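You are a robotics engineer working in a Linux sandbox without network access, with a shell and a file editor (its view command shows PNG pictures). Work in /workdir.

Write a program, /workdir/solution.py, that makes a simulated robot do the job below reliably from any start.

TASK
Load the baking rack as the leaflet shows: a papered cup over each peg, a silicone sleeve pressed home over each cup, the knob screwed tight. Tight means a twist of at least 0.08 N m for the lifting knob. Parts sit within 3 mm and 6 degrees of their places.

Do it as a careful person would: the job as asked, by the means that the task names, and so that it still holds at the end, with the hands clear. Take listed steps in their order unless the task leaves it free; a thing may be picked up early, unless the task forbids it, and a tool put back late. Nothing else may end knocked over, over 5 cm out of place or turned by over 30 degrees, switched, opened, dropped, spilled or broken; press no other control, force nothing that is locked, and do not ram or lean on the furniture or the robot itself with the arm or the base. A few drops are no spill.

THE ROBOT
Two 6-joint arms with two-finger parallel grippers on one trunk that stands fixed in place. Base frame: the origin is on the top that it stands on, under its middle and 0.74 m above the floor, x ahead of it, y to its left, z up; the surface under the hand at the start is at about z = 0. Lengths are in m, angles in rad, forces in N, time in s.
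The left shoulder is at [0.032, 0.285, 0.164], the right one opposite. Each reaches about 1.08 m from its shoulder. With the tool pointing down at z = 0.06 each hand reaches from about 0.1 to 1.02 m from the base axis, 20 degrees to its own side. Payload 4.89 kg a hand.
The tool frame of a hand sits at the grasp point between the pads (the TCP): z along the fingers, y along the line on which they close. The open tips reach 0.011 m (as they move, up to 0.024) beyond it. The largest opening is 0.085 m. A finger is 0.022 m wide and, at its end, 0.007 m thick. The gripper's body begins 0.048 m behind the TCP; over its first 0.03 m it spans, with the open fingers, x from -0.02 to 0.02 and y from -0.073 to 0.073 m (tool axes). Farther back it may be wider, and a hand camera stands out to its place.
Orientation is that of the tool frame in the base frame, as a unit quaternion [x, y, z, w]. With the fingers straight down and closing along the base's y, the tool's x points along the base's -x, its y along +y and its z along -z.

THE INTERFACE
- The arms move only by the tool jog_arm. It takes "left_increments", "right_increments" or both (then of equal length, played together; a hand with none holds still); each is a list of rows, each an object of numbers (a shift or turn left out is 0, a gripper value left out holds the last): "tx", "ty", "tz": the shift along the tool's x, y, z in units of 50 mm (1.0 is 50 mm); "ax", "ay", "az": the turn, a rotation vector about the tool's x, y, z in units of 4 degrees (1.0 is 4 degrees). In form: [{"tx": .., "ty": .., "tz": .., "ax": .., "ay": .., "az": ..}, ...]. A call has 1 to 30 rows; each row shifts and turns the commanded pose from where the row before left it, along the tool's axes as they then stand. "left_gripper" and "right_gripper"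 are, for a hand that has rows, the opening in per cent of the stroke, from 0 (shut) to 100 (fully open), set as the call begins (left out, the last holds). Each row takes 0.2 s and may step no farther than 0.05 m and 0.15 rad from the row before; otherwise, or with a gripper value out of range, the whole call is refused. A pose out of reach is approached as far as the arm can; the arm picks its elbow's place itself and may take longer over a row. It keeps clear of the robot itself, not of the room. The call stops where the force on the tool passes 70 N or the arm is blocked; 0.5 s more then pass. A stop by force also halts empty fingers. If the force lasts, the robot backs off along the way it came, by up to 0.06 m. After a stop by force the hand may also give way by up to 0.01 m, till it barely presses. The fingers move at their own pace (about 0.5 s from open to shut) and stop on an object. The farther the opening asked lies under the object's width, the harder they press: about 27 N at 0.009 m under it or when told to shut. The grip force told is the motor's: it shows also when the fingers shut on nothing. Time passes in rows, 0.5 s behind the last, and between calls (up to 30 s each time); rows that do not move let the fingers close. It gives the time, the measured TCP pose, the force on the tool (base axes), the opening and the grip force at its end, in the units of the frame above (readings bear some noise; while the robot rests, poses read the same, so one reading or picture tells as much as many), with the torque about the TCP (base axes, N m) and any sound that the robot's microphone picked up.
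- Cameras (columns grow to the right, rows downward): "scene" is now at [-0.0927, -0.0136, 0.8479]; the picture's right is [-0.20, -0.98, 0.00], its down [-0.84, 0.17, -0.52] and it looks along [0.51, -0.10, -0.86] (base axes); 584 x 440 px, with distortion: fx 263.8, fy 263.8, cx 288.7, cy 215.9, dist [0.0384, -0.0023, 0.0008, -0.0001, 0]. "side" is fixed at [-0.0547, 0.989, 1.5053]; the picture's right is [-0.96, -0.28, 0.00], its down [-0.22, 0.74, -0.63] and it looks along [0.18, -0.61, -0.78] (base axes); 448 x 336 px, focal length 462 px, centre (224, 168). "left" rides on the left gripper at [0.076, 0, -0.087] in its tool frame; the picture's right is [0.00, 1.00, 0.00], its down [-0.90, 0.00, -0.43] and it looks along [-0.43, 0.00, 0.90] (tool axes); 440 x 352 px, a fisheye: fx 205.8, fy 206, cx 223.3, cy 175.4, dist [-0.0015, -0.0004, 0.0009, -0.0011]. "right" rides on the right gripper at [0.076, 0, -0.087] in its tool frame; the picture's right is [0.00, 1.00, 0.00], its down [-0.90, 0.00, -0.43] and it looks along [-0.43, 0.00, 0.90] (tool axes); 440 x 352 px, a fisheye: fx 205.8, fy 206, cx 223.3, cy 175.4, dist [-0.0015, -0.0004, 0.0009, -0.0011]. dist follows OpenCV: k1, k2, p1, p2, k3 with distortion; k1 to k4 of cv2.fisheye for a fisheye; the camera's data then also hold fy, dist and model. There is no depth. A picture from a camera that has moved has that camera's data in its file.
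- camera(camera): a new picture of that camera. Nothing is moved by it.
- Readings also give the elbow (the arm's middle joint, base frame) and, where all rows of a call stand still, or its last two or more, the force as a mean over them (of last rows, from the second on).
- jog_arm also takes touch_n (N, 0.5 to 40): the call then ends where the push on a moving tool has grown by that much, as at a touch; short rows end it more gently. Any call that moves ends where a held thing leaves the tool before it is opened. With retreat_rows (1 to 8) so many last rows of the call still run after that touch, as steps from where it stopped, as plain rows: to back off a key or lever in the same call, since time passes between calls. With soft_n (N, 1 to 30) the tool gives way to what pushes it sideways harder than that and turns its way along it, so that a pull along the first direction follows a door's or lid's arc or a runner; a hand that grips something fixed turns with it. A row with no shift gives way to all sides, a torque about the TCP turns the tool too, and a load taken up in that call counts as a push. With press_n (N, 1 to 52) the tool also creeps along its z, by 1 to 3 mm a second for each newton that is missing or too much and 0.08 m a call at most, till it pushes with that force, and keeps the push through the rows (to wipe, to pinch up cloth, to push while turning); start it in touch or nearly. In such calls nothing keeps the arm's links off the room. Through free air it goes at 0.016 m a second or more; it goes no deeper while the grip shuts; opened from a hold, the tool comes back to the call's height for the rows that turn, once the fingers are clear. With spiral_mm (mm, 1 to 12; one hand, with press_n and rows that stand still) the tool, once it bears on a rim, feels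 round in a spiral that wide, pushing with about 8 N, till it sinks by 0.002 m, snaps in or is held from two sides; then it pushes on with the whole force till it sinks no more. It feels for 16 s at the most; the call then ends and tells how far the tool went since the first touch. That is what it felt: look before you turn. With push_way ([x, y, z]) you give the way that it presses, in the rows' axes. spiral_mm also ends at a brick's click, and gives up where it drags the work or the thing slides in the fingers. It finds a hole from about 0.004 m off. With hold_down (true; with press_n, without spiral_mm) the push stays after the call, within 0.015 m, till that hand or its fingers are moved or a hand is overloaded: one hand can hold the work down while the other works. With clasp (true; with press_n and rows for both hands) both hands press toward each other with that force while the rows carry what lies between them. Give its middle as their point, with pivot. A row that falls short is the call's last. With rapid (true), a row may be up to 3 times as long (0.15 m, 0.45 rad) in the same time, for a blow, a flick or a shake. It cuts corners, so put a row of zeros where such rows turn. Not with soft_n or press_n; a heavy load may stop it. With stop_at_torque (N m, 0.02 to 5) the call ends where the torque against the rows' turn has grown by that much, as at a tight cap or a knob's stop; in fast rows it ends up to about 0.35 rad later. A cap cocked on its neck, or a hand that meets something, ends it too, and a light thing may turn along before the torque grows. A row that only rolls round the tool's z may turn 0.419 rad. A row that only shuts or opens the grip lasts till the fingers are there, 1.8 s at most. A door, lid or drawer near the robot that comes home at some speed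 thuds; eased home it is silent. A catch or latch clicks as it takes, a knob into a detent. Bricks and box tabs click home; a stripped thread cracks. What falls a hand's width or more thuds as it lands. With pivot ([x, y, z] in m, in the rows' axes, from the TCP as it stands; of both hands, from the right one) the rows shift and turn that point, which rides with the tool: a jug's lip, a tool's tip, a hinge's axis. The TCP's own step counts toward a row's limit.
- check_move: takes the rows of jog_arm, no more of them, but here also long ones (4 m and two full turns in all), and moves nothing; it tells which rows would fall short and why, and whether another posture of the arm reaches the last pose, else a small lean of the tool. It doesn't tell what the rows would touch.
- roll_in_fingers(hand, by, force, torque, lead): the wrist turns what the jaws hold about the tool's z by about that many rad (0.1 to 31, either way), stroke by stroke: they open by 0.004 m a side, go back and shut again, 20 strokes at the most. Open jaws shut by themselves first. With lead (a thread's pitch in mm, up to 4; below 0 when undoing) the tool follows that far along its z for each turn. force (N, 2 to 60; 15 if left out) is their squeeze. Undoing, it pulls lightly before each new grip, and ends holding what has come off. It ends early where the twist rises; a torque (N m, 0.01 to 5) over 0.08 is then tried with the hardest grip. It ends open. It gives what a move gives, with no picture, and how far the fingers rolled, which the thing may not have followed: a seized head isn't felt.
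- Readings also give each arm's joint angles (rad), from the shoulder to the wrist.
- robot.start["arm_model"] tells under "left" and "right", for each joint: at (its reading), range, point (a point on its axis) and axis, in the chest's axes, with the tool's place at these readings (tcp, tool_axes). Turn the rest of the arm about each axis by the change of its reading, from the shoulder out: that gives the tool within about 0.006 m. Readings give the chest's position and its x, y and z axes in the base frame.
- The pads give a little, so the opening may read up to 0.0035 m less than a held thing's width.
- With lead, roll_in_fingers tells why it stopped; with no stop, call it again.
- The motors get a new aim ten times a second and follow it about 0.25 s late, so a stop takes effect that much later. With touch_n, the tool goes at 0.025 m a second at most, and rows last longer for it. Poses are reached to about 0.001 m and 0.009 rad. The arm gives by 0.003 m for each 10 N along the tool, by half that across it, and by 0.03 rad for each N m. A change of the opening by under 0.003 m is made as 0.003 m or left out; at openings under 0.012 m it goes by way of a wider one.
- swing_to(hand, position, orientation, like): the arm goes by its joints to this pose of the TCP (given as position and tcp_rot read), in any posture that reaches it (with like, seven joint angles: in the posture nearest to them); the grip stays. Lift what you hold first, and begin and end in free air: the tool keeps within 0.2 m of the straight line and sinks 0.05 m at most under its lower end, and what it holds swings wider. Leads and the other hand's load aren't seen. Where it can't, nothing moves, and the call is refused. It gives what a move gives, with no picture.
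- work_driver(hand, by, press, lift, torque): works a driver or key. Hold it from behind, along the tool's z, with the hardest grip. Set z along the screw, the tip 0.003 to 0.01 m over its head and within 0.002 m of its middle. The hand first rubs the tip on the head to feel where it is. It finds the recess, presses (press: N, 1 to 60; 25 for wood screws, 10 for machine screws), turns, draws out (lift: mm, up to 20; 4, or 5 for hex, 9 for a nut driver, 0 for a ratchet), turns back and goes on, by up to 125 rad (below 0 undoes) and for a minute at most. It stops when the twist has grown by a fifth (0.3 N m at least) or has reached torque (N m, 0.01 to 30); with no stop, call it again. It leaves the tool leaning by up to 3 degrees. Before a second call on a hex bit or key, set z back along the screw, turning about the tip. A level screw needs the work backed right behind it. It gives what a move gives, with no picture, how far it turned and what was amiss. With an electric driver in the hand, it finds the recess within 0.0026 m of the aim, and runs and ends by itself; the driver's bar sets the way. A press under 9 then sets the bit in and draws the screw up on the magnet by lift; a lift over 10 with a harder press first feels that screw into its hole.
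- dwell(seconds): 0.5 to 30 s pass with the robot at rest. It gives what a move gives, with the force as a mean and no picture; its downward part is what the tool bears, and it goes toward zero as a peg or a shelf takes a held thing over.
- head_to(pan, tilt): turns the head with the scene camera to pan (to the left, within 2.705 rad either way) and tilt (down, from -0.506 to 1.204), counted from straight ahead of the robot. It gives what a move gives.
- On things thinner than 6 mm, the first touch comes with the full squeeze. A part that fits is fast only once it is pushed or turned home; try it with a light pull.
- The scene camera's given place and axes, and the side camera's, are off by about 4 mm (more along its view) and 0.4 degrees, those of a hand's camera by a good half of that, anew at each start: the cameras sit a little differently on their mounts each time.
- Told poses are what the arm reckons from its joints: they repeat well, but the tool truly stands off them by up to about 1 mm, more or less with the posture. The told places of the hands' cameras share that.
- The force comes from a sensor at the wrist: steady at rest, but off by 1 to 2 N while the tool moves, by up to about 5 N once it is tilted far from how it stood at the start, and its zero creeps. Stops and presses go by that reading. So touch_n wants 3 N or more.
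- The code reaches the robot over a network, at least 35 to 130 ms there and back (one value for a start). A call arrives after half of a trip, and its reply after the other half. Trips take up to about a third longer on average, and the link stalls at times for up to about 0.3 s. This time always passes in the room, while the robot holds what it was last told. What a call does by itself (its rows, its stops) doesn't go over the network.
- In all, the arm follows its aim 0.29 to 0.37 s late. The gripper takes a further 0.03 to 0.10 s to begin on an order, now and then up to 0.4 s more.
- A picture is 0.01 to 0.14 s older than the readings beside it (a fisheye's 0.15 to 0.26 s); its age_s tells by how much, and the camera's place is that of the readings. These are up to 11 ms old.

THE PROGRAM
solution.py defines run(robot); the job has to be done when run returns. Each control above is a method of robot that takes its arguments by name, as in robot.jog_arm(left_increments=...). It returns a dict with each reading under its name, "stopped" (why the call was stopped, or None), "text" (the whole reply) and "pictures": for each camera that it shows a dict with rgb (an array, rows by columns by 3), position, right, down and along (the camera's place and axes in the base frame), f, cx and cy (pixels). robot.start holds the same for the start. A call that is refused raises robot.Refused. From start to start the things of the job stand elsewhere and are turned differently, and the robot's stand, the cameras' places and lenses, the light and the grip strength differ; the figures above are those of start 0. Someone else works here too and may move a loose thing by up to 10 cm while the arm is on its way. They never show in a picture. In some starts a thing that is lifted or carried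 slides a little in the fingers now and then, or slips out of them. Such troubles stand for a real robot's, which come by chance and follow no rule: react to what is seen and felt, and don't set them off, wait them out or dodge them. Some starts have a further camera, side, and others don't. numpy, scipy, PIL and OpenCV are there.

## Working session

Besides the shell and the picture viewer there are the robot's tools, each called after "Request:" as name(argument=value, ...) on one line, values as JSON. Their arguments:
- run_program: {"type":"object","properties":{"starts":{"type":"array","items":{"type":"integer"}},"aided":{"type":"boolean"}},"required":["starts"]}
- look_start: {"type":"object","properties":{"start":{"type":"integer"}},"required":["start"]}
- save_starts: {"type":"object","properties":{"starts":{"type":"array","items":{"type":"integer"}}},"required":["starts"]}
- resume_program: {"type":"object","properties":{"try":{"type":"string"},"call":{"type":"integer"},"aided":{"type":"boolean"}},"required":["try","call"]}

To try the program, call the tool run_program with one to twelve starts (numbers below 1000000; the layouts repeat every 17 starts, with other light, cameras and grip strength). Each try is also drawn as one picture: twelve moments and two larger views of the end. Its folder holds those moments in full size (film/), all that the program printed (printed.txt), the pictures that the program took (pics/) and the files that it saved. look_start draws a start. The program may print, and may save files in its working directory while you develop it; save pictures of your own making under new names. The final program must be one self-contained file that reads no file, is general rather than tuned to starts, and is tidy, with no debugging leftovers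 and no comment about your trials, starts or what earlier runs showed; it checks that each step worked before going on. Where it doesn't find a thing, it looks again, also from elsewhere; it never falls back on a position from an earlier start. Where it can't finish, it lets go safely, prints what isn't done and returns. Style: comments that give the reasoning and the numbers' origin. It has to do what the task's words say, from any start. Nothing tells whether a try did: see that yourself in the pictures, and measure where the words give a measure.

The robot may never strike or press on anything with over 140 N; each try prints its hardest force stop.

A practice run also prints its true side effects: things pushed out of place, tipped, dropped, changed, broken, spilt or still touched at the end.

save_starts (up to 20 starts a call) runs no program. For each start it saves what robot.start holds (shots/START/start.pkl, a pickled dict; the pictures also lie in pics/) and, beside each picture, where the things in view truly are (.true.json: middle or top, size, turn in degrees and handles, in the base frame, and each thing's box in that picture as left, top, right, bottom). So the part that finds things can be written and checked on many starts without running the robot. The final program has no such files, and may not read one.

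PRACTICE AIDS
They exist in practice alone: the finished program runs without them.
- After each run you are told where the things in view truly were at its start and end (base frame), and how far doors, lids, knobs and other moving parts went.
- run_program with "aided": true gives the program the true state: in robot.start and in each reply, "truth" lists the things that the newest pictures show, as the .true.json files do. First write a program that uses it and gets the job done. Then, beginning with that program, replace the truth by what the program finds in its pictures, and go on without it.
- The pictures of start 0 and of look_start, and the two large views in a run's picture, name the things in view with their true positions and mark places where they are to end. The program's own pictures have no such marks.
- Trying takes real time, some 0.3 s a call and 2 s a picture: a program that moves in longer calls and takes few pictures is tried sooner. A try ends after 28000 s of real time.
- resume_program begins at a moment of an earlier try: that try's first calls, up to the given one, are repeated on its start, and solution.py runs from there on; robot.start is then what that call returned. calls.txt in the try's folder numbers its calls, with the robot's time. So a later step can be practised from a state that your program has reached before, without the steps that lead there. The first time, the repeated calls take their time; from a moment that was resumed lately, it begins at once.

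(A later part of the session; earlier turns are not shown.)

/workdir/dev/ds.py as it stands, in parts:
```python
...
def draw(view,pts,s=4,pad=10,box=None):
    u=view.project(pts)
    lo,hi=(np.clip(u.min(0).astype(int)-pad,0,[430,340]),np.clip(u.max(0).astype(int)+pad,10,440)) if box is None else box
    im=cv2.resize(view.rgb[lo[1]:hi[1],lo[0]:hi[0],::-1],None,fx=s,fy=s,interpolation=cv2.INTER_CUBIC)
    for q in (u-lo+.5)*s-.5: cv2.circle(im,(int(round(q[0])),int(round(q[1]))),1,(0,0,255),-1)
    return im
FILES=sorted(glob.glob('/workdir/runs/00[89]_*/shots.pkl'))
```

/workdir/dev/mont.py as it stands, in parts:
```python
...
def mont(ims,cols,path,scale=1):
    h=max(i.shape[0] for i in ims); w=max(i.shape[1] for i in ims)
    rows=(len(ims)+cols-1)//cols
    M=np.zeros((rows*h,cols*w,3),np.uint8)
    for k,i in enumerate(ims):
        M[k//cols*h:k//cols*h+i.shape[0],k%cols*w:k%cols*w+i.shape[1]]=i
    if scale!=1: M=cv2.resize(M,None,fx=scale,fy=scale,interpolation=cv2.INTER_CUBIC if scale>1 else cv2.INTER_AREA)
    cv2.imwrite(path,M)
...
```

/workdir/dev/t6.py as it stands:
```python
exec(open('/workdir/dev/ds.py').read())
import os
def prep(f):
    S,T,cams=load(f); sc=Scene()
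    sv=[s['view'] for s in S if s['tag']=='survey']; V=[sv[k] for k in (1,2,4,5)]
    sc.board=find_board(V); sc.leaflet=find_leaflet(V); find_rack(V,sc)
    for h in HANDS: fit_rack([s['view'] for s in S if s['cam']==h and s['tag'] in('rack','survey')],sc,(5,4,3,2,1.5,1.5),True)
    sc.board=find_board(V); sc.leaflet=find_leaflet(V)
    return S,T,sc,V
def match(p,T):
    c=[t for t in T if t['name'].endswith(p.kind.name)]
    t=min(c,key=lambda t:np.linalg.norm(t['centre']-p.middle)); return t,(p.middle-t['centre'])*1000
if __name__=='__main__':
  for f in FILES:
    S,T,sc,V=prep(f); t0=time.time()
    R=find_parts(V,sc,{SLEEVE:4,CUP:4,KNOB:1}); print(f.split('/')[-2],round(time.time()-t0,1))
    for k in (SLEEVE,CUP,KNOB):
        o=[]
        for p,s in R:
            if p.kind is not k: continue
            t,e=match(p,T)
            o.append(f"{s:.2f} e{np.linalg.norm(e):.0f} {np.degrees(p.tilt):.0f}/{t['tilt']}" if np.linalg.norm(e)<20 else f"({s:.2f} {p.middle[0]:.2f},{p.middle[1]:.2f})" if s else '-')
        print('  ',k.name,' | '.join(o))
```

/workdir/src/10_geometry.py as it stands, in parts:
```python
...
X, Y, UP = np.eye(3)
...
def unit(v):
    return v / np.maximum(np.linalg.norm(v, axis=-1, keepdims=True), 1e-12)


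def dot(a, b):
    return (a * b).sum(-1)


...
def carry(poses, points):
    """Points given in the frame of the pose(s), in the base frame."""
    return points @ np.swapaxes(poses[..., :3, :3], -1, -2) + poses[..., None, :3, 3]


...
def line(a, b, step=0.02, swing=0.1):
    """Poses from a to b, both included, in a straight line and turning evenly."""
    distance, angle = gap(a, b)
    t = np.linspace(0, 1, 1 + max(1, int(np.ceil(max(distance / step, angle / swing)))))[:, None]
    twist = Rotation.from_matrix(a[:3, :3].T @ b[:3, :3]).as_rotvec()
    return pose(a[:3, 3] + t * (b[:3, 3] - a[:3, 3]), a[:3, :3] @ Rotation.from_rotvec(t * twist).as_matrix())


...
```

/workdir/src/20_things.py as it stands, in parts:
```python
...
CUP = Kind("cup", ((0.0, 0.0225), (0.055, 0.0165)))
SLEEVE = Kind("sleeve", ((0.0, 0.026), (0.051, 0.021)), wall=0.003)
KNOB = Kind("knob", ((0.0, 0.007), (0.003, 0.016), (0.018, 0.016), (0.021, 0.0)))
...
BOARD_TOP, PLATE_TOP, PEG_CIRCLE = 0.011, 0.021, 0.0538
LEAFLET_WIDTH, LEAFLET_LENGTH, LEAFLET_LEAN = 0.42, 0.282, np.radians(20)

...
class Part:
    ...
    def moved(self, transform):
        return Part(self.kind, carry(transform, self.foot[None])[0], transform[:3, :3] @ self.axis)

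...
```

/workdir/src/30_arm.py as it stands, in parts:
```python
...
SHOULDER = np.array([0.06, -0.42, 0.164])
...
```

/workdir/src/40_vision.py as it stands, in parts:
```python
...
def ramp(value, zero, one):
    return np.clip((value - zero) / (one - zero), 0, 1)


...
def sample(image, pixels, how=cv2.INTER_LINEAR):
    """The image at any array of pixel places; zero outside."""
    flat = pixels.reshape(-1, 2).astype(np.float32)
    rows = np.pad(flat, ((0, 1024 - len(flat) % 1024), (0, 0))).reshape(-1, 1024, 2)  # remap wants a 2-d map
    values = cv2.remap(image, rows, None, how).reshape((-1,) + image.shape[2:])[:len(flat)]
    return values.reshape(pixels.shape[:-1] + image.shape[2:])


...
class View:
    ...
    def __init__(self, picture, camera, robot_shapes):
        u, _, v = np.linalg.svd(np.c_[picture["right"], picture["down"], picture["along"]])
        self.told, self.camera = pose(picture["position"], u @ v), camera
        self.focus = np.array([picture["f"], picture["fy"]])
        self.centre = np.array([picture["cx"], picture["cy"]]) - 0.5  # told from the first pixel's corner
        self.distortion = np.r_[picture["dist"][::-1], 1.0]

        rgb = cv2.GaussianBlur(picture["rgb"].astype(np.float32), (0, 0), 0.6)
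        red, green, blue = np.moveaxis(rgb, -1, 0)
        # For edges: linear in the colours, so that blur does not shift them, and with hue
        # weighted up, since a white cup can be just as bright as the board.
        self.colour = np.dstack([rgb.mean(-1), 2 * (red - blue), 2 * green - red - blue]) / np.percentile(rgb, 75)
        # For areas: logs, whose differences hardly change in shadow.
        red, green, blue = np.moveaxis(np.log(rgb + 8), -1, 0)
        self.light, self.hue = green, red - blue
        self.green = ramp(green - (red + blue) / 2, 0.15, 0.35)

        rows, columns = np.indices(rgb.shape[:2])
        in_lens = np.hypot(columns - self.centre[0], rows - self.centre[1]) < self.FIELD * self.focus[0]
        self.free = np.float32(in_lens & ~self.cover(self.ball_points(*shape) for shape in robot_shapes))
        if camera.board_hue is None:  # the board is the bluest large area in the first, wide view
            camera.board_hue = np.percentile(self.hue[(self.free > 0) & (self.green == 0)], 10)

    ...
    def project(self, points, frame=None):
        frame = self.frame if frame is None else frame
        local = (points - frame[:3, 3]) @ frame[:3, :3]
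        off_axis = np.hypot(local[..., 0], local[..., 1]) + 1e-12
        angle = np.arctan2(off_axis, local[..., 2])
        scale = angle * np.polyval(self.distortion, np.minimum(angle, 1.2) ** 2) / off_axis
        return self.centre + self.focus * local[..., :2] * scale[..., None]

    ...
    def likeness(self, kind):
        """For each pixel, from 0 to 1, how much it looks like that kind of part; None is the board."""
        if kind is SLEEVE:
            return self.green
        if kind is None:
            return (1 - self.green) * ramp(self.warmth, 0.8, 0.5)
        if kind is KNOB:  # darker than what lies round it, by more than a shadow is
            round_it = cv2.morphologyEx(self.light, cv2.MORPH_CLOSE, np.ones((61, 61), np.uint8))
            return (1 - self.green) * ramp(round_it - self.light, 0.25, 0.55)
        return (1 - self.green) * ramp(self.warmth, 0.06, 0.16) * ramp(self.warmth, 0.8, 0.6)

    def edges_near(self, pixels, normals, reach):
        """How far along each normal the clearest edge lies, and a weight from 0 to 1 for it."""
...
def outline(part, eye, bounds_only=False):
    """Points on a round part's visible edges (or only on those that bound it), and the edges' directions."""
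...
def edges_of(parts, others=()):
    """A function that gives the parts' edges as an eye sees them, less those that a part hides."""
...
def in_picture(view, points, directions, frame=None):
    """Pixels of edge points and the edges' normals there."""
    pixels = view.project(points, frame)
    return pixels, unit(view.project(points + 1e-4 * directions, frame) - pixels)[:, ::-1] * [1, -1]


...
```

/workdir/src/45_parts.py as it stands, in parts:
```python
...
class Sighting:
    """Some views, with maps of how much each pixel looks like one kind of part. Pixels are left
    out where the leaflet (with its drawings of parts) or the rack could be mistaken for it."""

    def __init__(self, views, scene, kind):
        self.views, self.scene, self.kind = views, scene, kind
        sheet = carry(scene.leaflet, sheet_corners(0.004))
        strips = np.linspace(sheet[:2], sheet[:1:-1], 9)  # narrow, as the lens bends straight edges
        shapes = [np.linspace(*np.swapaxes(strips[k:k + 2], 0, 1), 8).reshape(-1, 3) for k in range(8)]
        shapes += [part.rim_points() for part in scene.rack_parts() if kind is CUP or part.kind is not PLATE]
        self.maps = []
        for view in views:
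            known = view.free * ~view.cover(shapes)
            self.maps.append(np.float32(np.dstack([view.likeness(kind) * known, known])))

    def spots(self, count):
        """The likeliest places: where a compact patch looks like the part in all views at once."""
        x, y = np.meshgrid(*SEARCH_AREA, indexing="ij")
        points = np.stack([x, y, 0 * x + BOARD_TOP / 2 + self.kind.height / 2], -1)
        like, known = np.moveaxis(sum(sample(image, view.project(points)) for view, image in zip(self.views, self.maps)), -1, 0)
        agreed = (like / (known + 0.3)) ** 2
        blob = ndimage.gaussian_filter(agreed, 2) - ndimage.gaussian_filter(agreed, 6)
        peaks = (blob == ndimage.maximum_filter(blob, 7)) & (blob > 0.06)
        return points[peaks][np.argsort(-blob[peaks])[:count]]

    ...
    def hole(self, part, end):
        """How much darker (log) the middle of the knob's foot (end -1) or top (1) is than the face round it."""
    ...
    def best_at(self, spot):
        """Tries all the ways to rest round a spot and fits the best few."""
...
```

View /workdir/v/a.png

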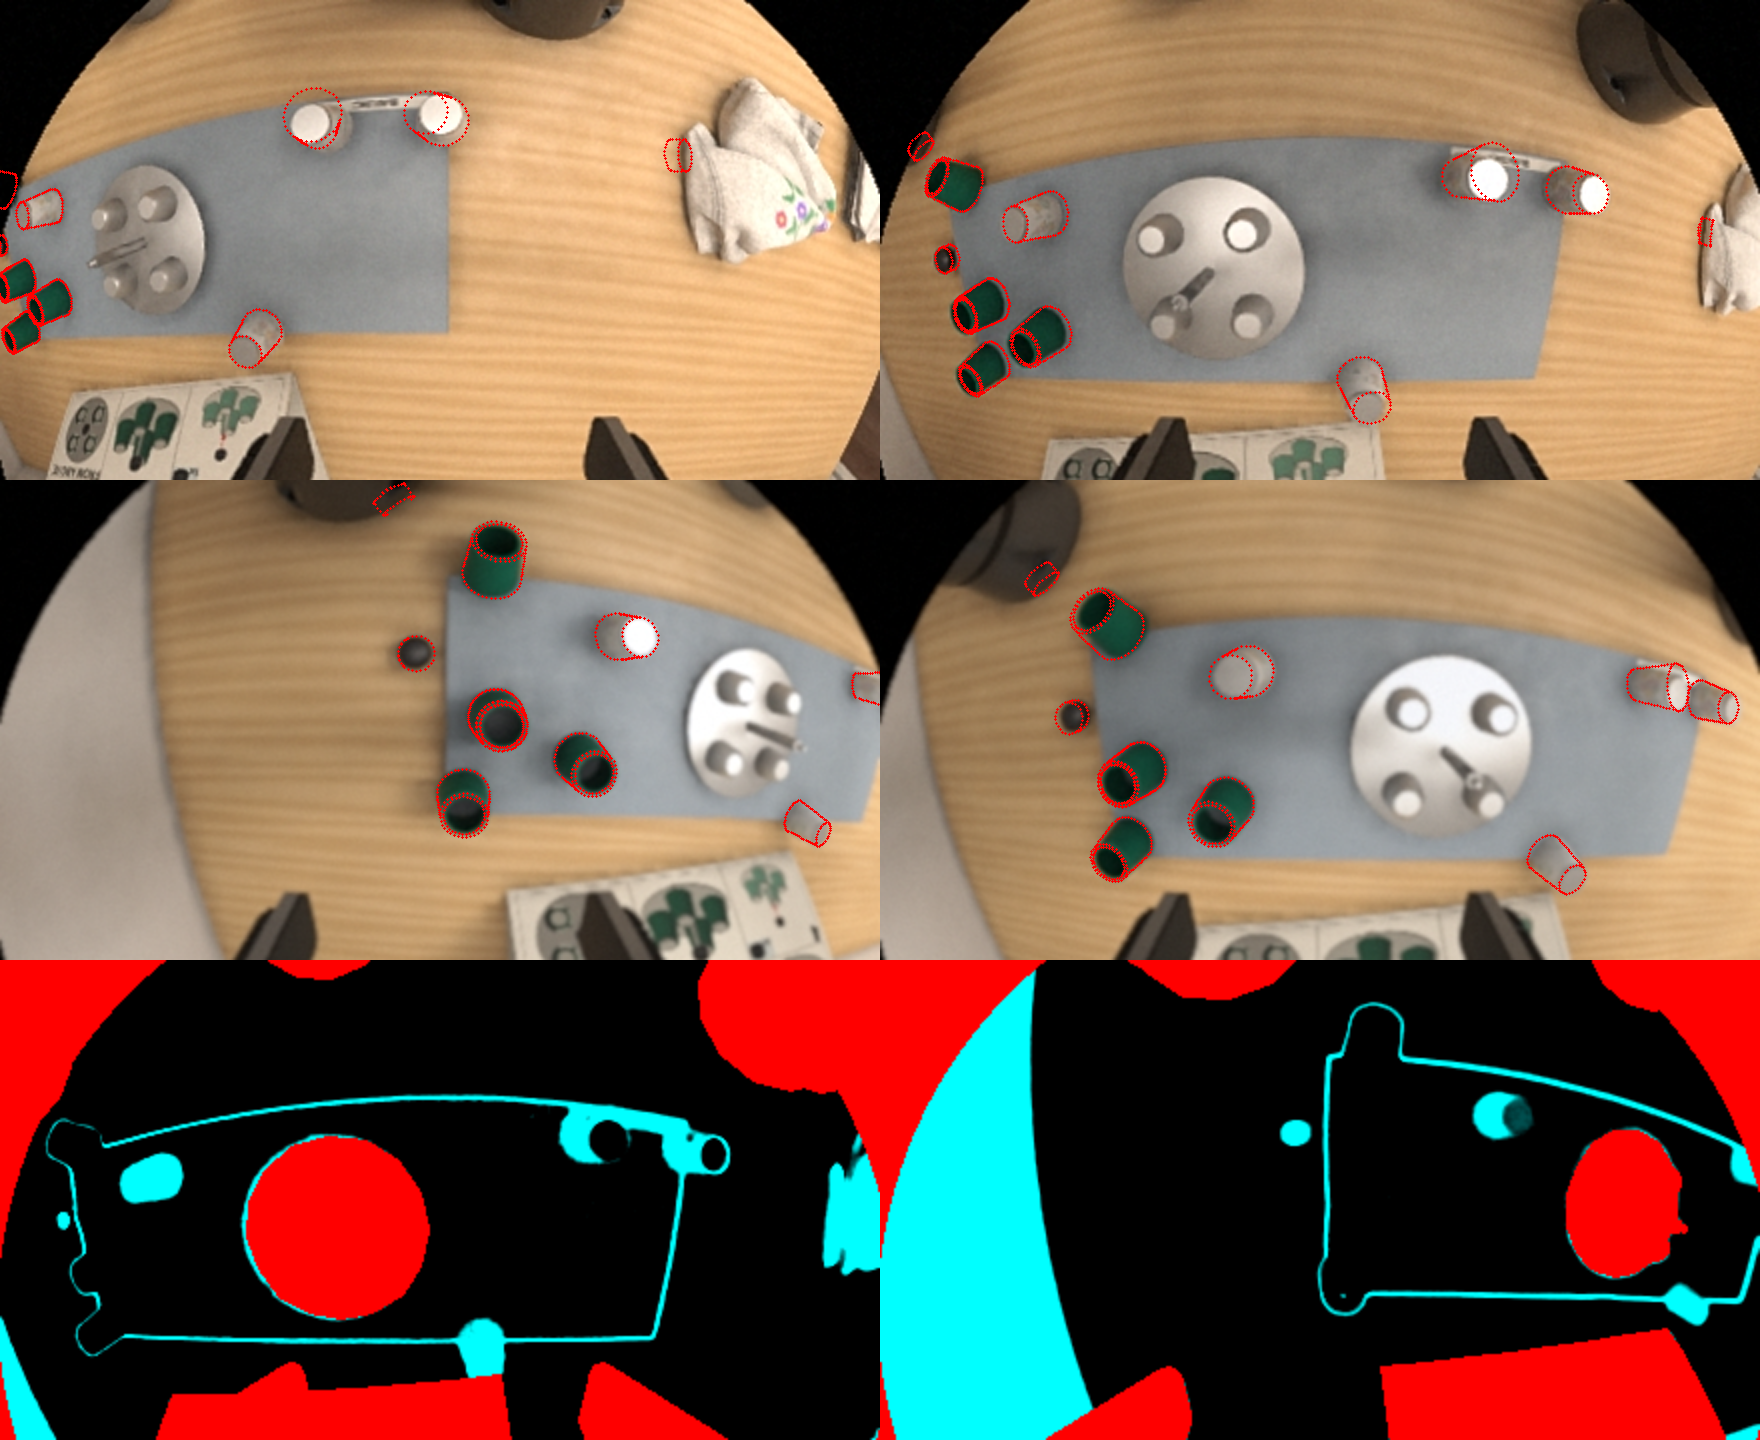

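```bash
cd /workdir && cat > dev/t8.py <<'E'
__name__='x'; exec(open('/workdir/dev/t6.py').read())
ims=[]
for f in FILES[:3]:
    S,T,sc,V=prep(f)
    x,y=np.meshgrid(np.arange(-.13,-.07,.0002),np.arange(.19,.35,.0002),indexing='ij')
    v=[s['view'] for s in S if s['tag']=='survey'][1]
    im=sample(v.rgb,v.project(carry(sc.board,np.stack([x,y,0*x+.011],-1).reshape(-1,3)).reshape(x.shape+(3,))))[...,::-1].copy()
    for a in range(0,300,50): cv2.line(im,(0,a),(800,a),(0,0,255)); 
    for a in range(0,800,50): cv2.line(im,(a,0),(a,300),(0,0,255))
    ims.append(im)
mont(ims,3,'v/a.png',.7)
E
python dev/t8.py
```

```text
(no output)
```

View /workdir/v/a.png

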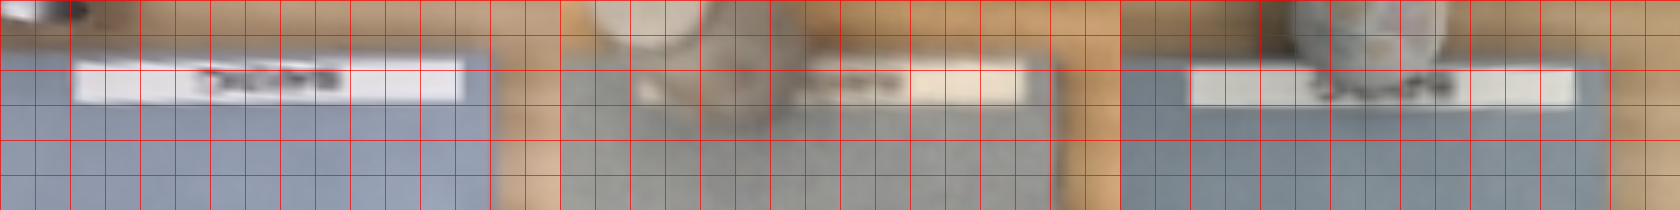

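```bash
cd /workdir && python - <<'E'
s=open('src/40_vision.py').read()
s=s.replace("""        # For areas: logs""","""        self.glare = ramp(rgb.max(-1), 240, 250)  # hue is lost where a colour clips
        # For areas: logs""")
s=s.replace("        return (1 - self.green) * ramp(self.warmth, 0.06, 0.16) * ramp(self.warmth, 0.8, 0.6)",
"        return (1 - self.green) * np.maximum(ramp(self.warmth, 0.06, 0.16), self.glare) * ramp(self.warmth, 0.8, 0.6)")
open('src/40_vision.py','w').write(s)
s=open('src/20_things.py').read()
s=s.replace("LEAFLET_WIDTH, LEAFLET_LENGTH,","LABEL = np.array([(x, y, BOARD_TOP) for x in (-0.117, -0.098) for y in (0.207, 0.326)])  # in the board's frame\nLEAFLET_WIDTH, LEAFLET_LENGTH,",1)
open('src/20_things.py','w').write(s)
s=open('src/45_parts.py').read()
s=s.replace("out where the leaflet (with its drawings of parts) or the rack could be mistaken for it.","out where the leaflet (with its drawings of parts), the board's label or the rack could be mistaken for it.")
s=s.replace("        self.maps = []\n","        shapes += [carry(scene.board, LABEL)] * (kind is not SLEEVE)\n        self.maps = []\n")
s=s.replace("peaks = (blob == ndimage.maximum_filter(blob, 7)) & (blob > 0.06)","""open_top = self.scene.ground_free(points)
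        peaks = (blob == ndimage.maximum_filter(blob, 9)) & (blob > 0.06) & open_top""")
s=s.replace("""        open_top = self.scene.ground_free(points)
""","""        x, y, _ = np.moveaxis(carry(np.linalg.inv(self.scene.leaflet), points), -1, 0)
        open_top = (x < 0.005) | (np.abs(y) > LEAFLET_WIDTH / 2)
        open_top &= np.hypot(points[..., 0] - SHOULDER[0], np.abs(points[..., 1]) + SHOULDER[1]) > 0.085
""")
open('src/45_parts.py','w').write(s)
E
cat > dev/t9.py <<'E'
__name__='x'; exec(open('/workdir/dev/t6.py').read())
import collections
K={'cup':CUP,'sleeve':SLEEVE,'knob':KNOB}; E=collections.defaultdict(list)
for f in FILES:
    S,T,sc,V=prep(f); G=collections.defaultdict(list)
    for s in S:
        if s['tag'][0]=='close': G[(s['tag'][1],tuple(s['tag'][2]),s['tag'][3])].append(s['view'])
    print(f.split('/')[-2],end=' ')
    for (k,c,tl),vs in G.items():
        sg=Sighting(vs,sc,K[k]); p,s=sg.best_at(np.array(c)+np.random.uniform(-.006,.006,3)); e=(p.middle-c)*1000
        print(f"| {k[0]} {s:.2f} {e[0]:.0f},{e[1]:.0f},{e[2]:.0f} {np.degrees(p.tilt):.0f}/{tl}",end=' ')
        if k=='knob': print(np.round(sg.hole(p,1) or 0,2),end=' ')
        if s>.55 and tl==0: E[k].append(np.r_[e,np.degrees(p.tilt)])
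    print()
for k,e in E.items(): print(k,np.mean(e,0),np.std(e,0))
E
python dev/t9.py
```

```text
008_start9 | c 0.69 2,0,2 98/96 | c 0.91 -1,0,0 1/0 | c 0.81 -0,0,-1 1/0 | c 0.82 -1,-0,-0 1/0 | s 0.68 1,-1,-2 0/0 | s 0.72 1,-0,-3 0/0 | s 0.70 1,-0,-3 16/17 | s 0.60 1,-1,-2 1/0 | k 0.68 -1,-1,-2 6/180 0.95 
009_start11 | c 0.77 -1,0,1 95/96 | c 0.82 -1,1,-1 1/0 | c 0.74 0,1,-2 1/0 | c 0.73 -1,-0,-1 2/0 | s 0.76 0,-1,-2 1/0 | s 0.79 -0,-0,-2 1/0 | s 0.76 0,-1,-2 1/0 | s 0.81 -0,-1,-1 1/0 | k 0.79 -1,0,-5 4/0 -0.35 
009_start13 | c 0.81 1,-1,1 18/19 | c 0.85 0,-1,1 2/0 | c 0.80 0,0,-0 1/0 | c 0.83 -0,3,-2 14/15 | s 0.72 -0,1,-3 2/0 | s 0.78 -1,2,-2 22/22 | s 0.90 0,2,-3 20/18 | s 0.76 0,1,-1 22/22 | k 0.69 -0,1,-5 8/0 -0.2 
009_start15 | c 0.80 -1,0,-0 1/0 | c 0.86 0,-1,1 1/0 | c 0.72 -1,0,1 96/96 | c 0.80 -0,0,1 1/0 | s 0.76 -0,0,-2 1/0 | s 0.73 -1,0,-2 1/0 | s 0.79 -0,0,-1 15/15 | s 0.76 -0,0,-2 1/0 | k 0.62 -1,1,-3 25/22 -0.02 
009_start16 | c 0.77 -1,0,-1 1/0 | c 0.80 -1,0,2 97/96 | c 0.80 0,1,-2 1/0 | c 0.00 -2,0,-1 65/16 | s 0.82 1,-1,-1 14/14 | s 0.83 1,-1,-2 1/0 | s 0.84 0,-1,-2 1/0 | s 0.79 0,-0,-3 1/0 | k 0.68 1,-1,-3 2/0 -0.33 
009_start2 | c 0.74 1,1,1 60/62 | c 0.76 0,1,-2 0/0 | c 0.79 0,-0,-2 2/0 | c 0.82 0,1,0 1/0 | s 0.78 -0,0,-1 1/0 | s 0.80 -0,-0,-2 1/0 | s 0.77 -1,-0,-1 1/0 | s 0.83 -0,0,-1 1/0 | k 0.56 -1,0,-2 24/26 0.01 
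009_start3 | c 0.75 1,0,-1 1/0 | c 0.80 -0,0,-0 2/0 | c 0.71 0,-1,1 96/96 | c 0.80 -0,0,0 1/0 | s 0.68 -1,-2,-1 1/0 | s 0.72 -1,-1,-3 1/0 | s 0.78 -1,-0,-3 1/0 | s 0.74 -1,-1,-3 1/0 | k 0.66 -1,-1,-4 6/0 -0.27 
009_start6 | c 0.77 3,0,2 98/96 | c 0.84 -0,0,0 2/0 | c 0.88 -1,-1,2 14/15 | c 0.81 -0,-0,-1 1/0 | s 0.86 1,1,-1 19/17 | s 0.84 1,1,-2 1/0 | s 0.85 1,0,-2 0/0 | s 0.79 1,1,-1 13/13 | k 0.73 1,0,-3 5/0 -0.31 
009_start7 | c 0.84 0,-0,-0 1/0 | c 0.80 -0,-2,-0 2/0 | c 0.83 -0,-1,0 1/0 | c 0.66 1,0,-0 2/0 | s 0.61 1,1,-0 1/0 | s 0.73 1,1,-2 1/0 | s 0.73 1,2,-2 1/0 | s 0.73 1,1,-2 23/23 | k 0.59 1,0,-4 3/0 -0.27 
cup [-0.1175  0.0572 -0.4684  1.3585] [0.518  0.605  0.8547 0.4649]
sleeve [ 0.0546 -0.1444 -1.9873  0.8267] [0.6232 0.7525 0.7365 0.2372]
knob [ 0.2589  0.0861 -4.0084  4.7154] [0.8253 0.7027 0.8248 1.7454]
```

```bash
cd /workdir && cat > dev/t10.py <<'E'
__name__='x'; exec(open('/workdir/dev/t6.py').read())
import collections
from scipy.optimize import minimize
K={'cup':CUP,'sleeve':SLEEVE,'knob':KNOB}; R=collections.defaultdict(list); ims=[]
for f in FILES:
    S,T,sc,V=prep(f); G=collections.defaultdict(list)
    for s in S:
        if s['tag'][0] in('close','side') and s['tag'][3]==0: G[(s['tag'][1],tuple(s['tag'][2]))].append(s['view'])
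    for (k,c),vs in G.items():
        kind=K[k]; z=0.011 if c[2]-kind.height/2>.005 else 0
        p=Part(kind,np.r_[c[:2],z],UP); m,fd=fit(vs,edges_of([p]),p.frame,SLIDE*[1,1,1,1,1,1e-5]); p=p.moved(m)
        if fd<.4: continue
        for v in vs:
            pts,d=outline(p,v.eye); u,n=in_picture(v,pts,d); ok=sample(v.free,u)>.99; pts,u,n=pts[ok],u[ok],n[ok]
            if k=='knob' and len(ims)<14: ims.append(draw(v,pts,5,6))
            o,w=v.edges_near(u,n,2.5)
            rad=unit((pts-p.foot)*[1,1,0]); jr=dot(v.project(pts+.001*rad)-u,n); jz=dot(v.project(pts+.001*UP)-u,n)
            for q,a in zip(pts,np.c_[o,w,jr,jz]):
                z=q[2]-p.foot[2]; key=[h_ for h_,_ in p.kind.rims if abs(h_-z)<1e-5]
                R[(k,key[0] if key else -1-(z>kind.height/2),round(np.linalg.norm((q-p.foot)[:2]),4) if key else 0)].append(a)
for k,a in sorted(R.items()):
    a=np.array(a); x=np.zeros(2)
    for _ in range(30):
        w=a[:,1]/(1+((a[:,0]-a[:,2:]@x)/.6)**2); x=np.linalg.solve(a[:,2:].T@(w[:,None]*a[:,2:])+np.eye(2)*2,a[:,2:].T@(w*a[:,0]))
    print(k,len(a),'dr dz',x,'w',w.mean().round(2))
mont(ims,7,'v/a.png')
E
python dev/t10.py
```

```text
('cup', np.int64(-2), 0) 588 dr dz [0.1024 0.011 ] w 0.54
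('cup', np.int64(-1), 0) 686 dr dz [0.268  0.0295] w 0.68
('cup', 0.0, np.float64(0.0225)) 968 dr dz [-0.2367  0.9256] w 0.47
('cup', 0.055, np.float64(0.0165)) 1350 dr dz [-0.3664 -0.0848] w 0.54
('knob', np.int64(-2), 0) 22 dr dz [-0.2885  0.    ] w 0.71
('knob', np.int64(-1), 0) 44 dr dz [-0.5035 -0.    ] w 0.65
('knob', 0.003, np.float64(0.016)) 129 dr dz [-0.2363  0.0011] w 0.68
('knob', 0.018, np.float64(0.016)) 312 dr dz [-0.4886 -1.7762] w 0.58
('sleeve', np.int64(-2), 0) 648 dr dz [-0.4575 -0.045 ] w 0.72
('sleeve', np.int64(-1), 0) 648 dr dz [-0.1856 -0.0184] w 0.75
('sleeve', 0.0, np.float64(0.026)) 1106 dr dz [-0.1187 -0.0079] w 0.79
('sleeve', 0.051, np.float64(0.018)) 1890 dr dz [-0.9377  0.3358] w 0.66
('sleeve', 0.051, np.float64(0.021)) 1890 dr dz [-0.3315 -0.2871] w 0.69
```

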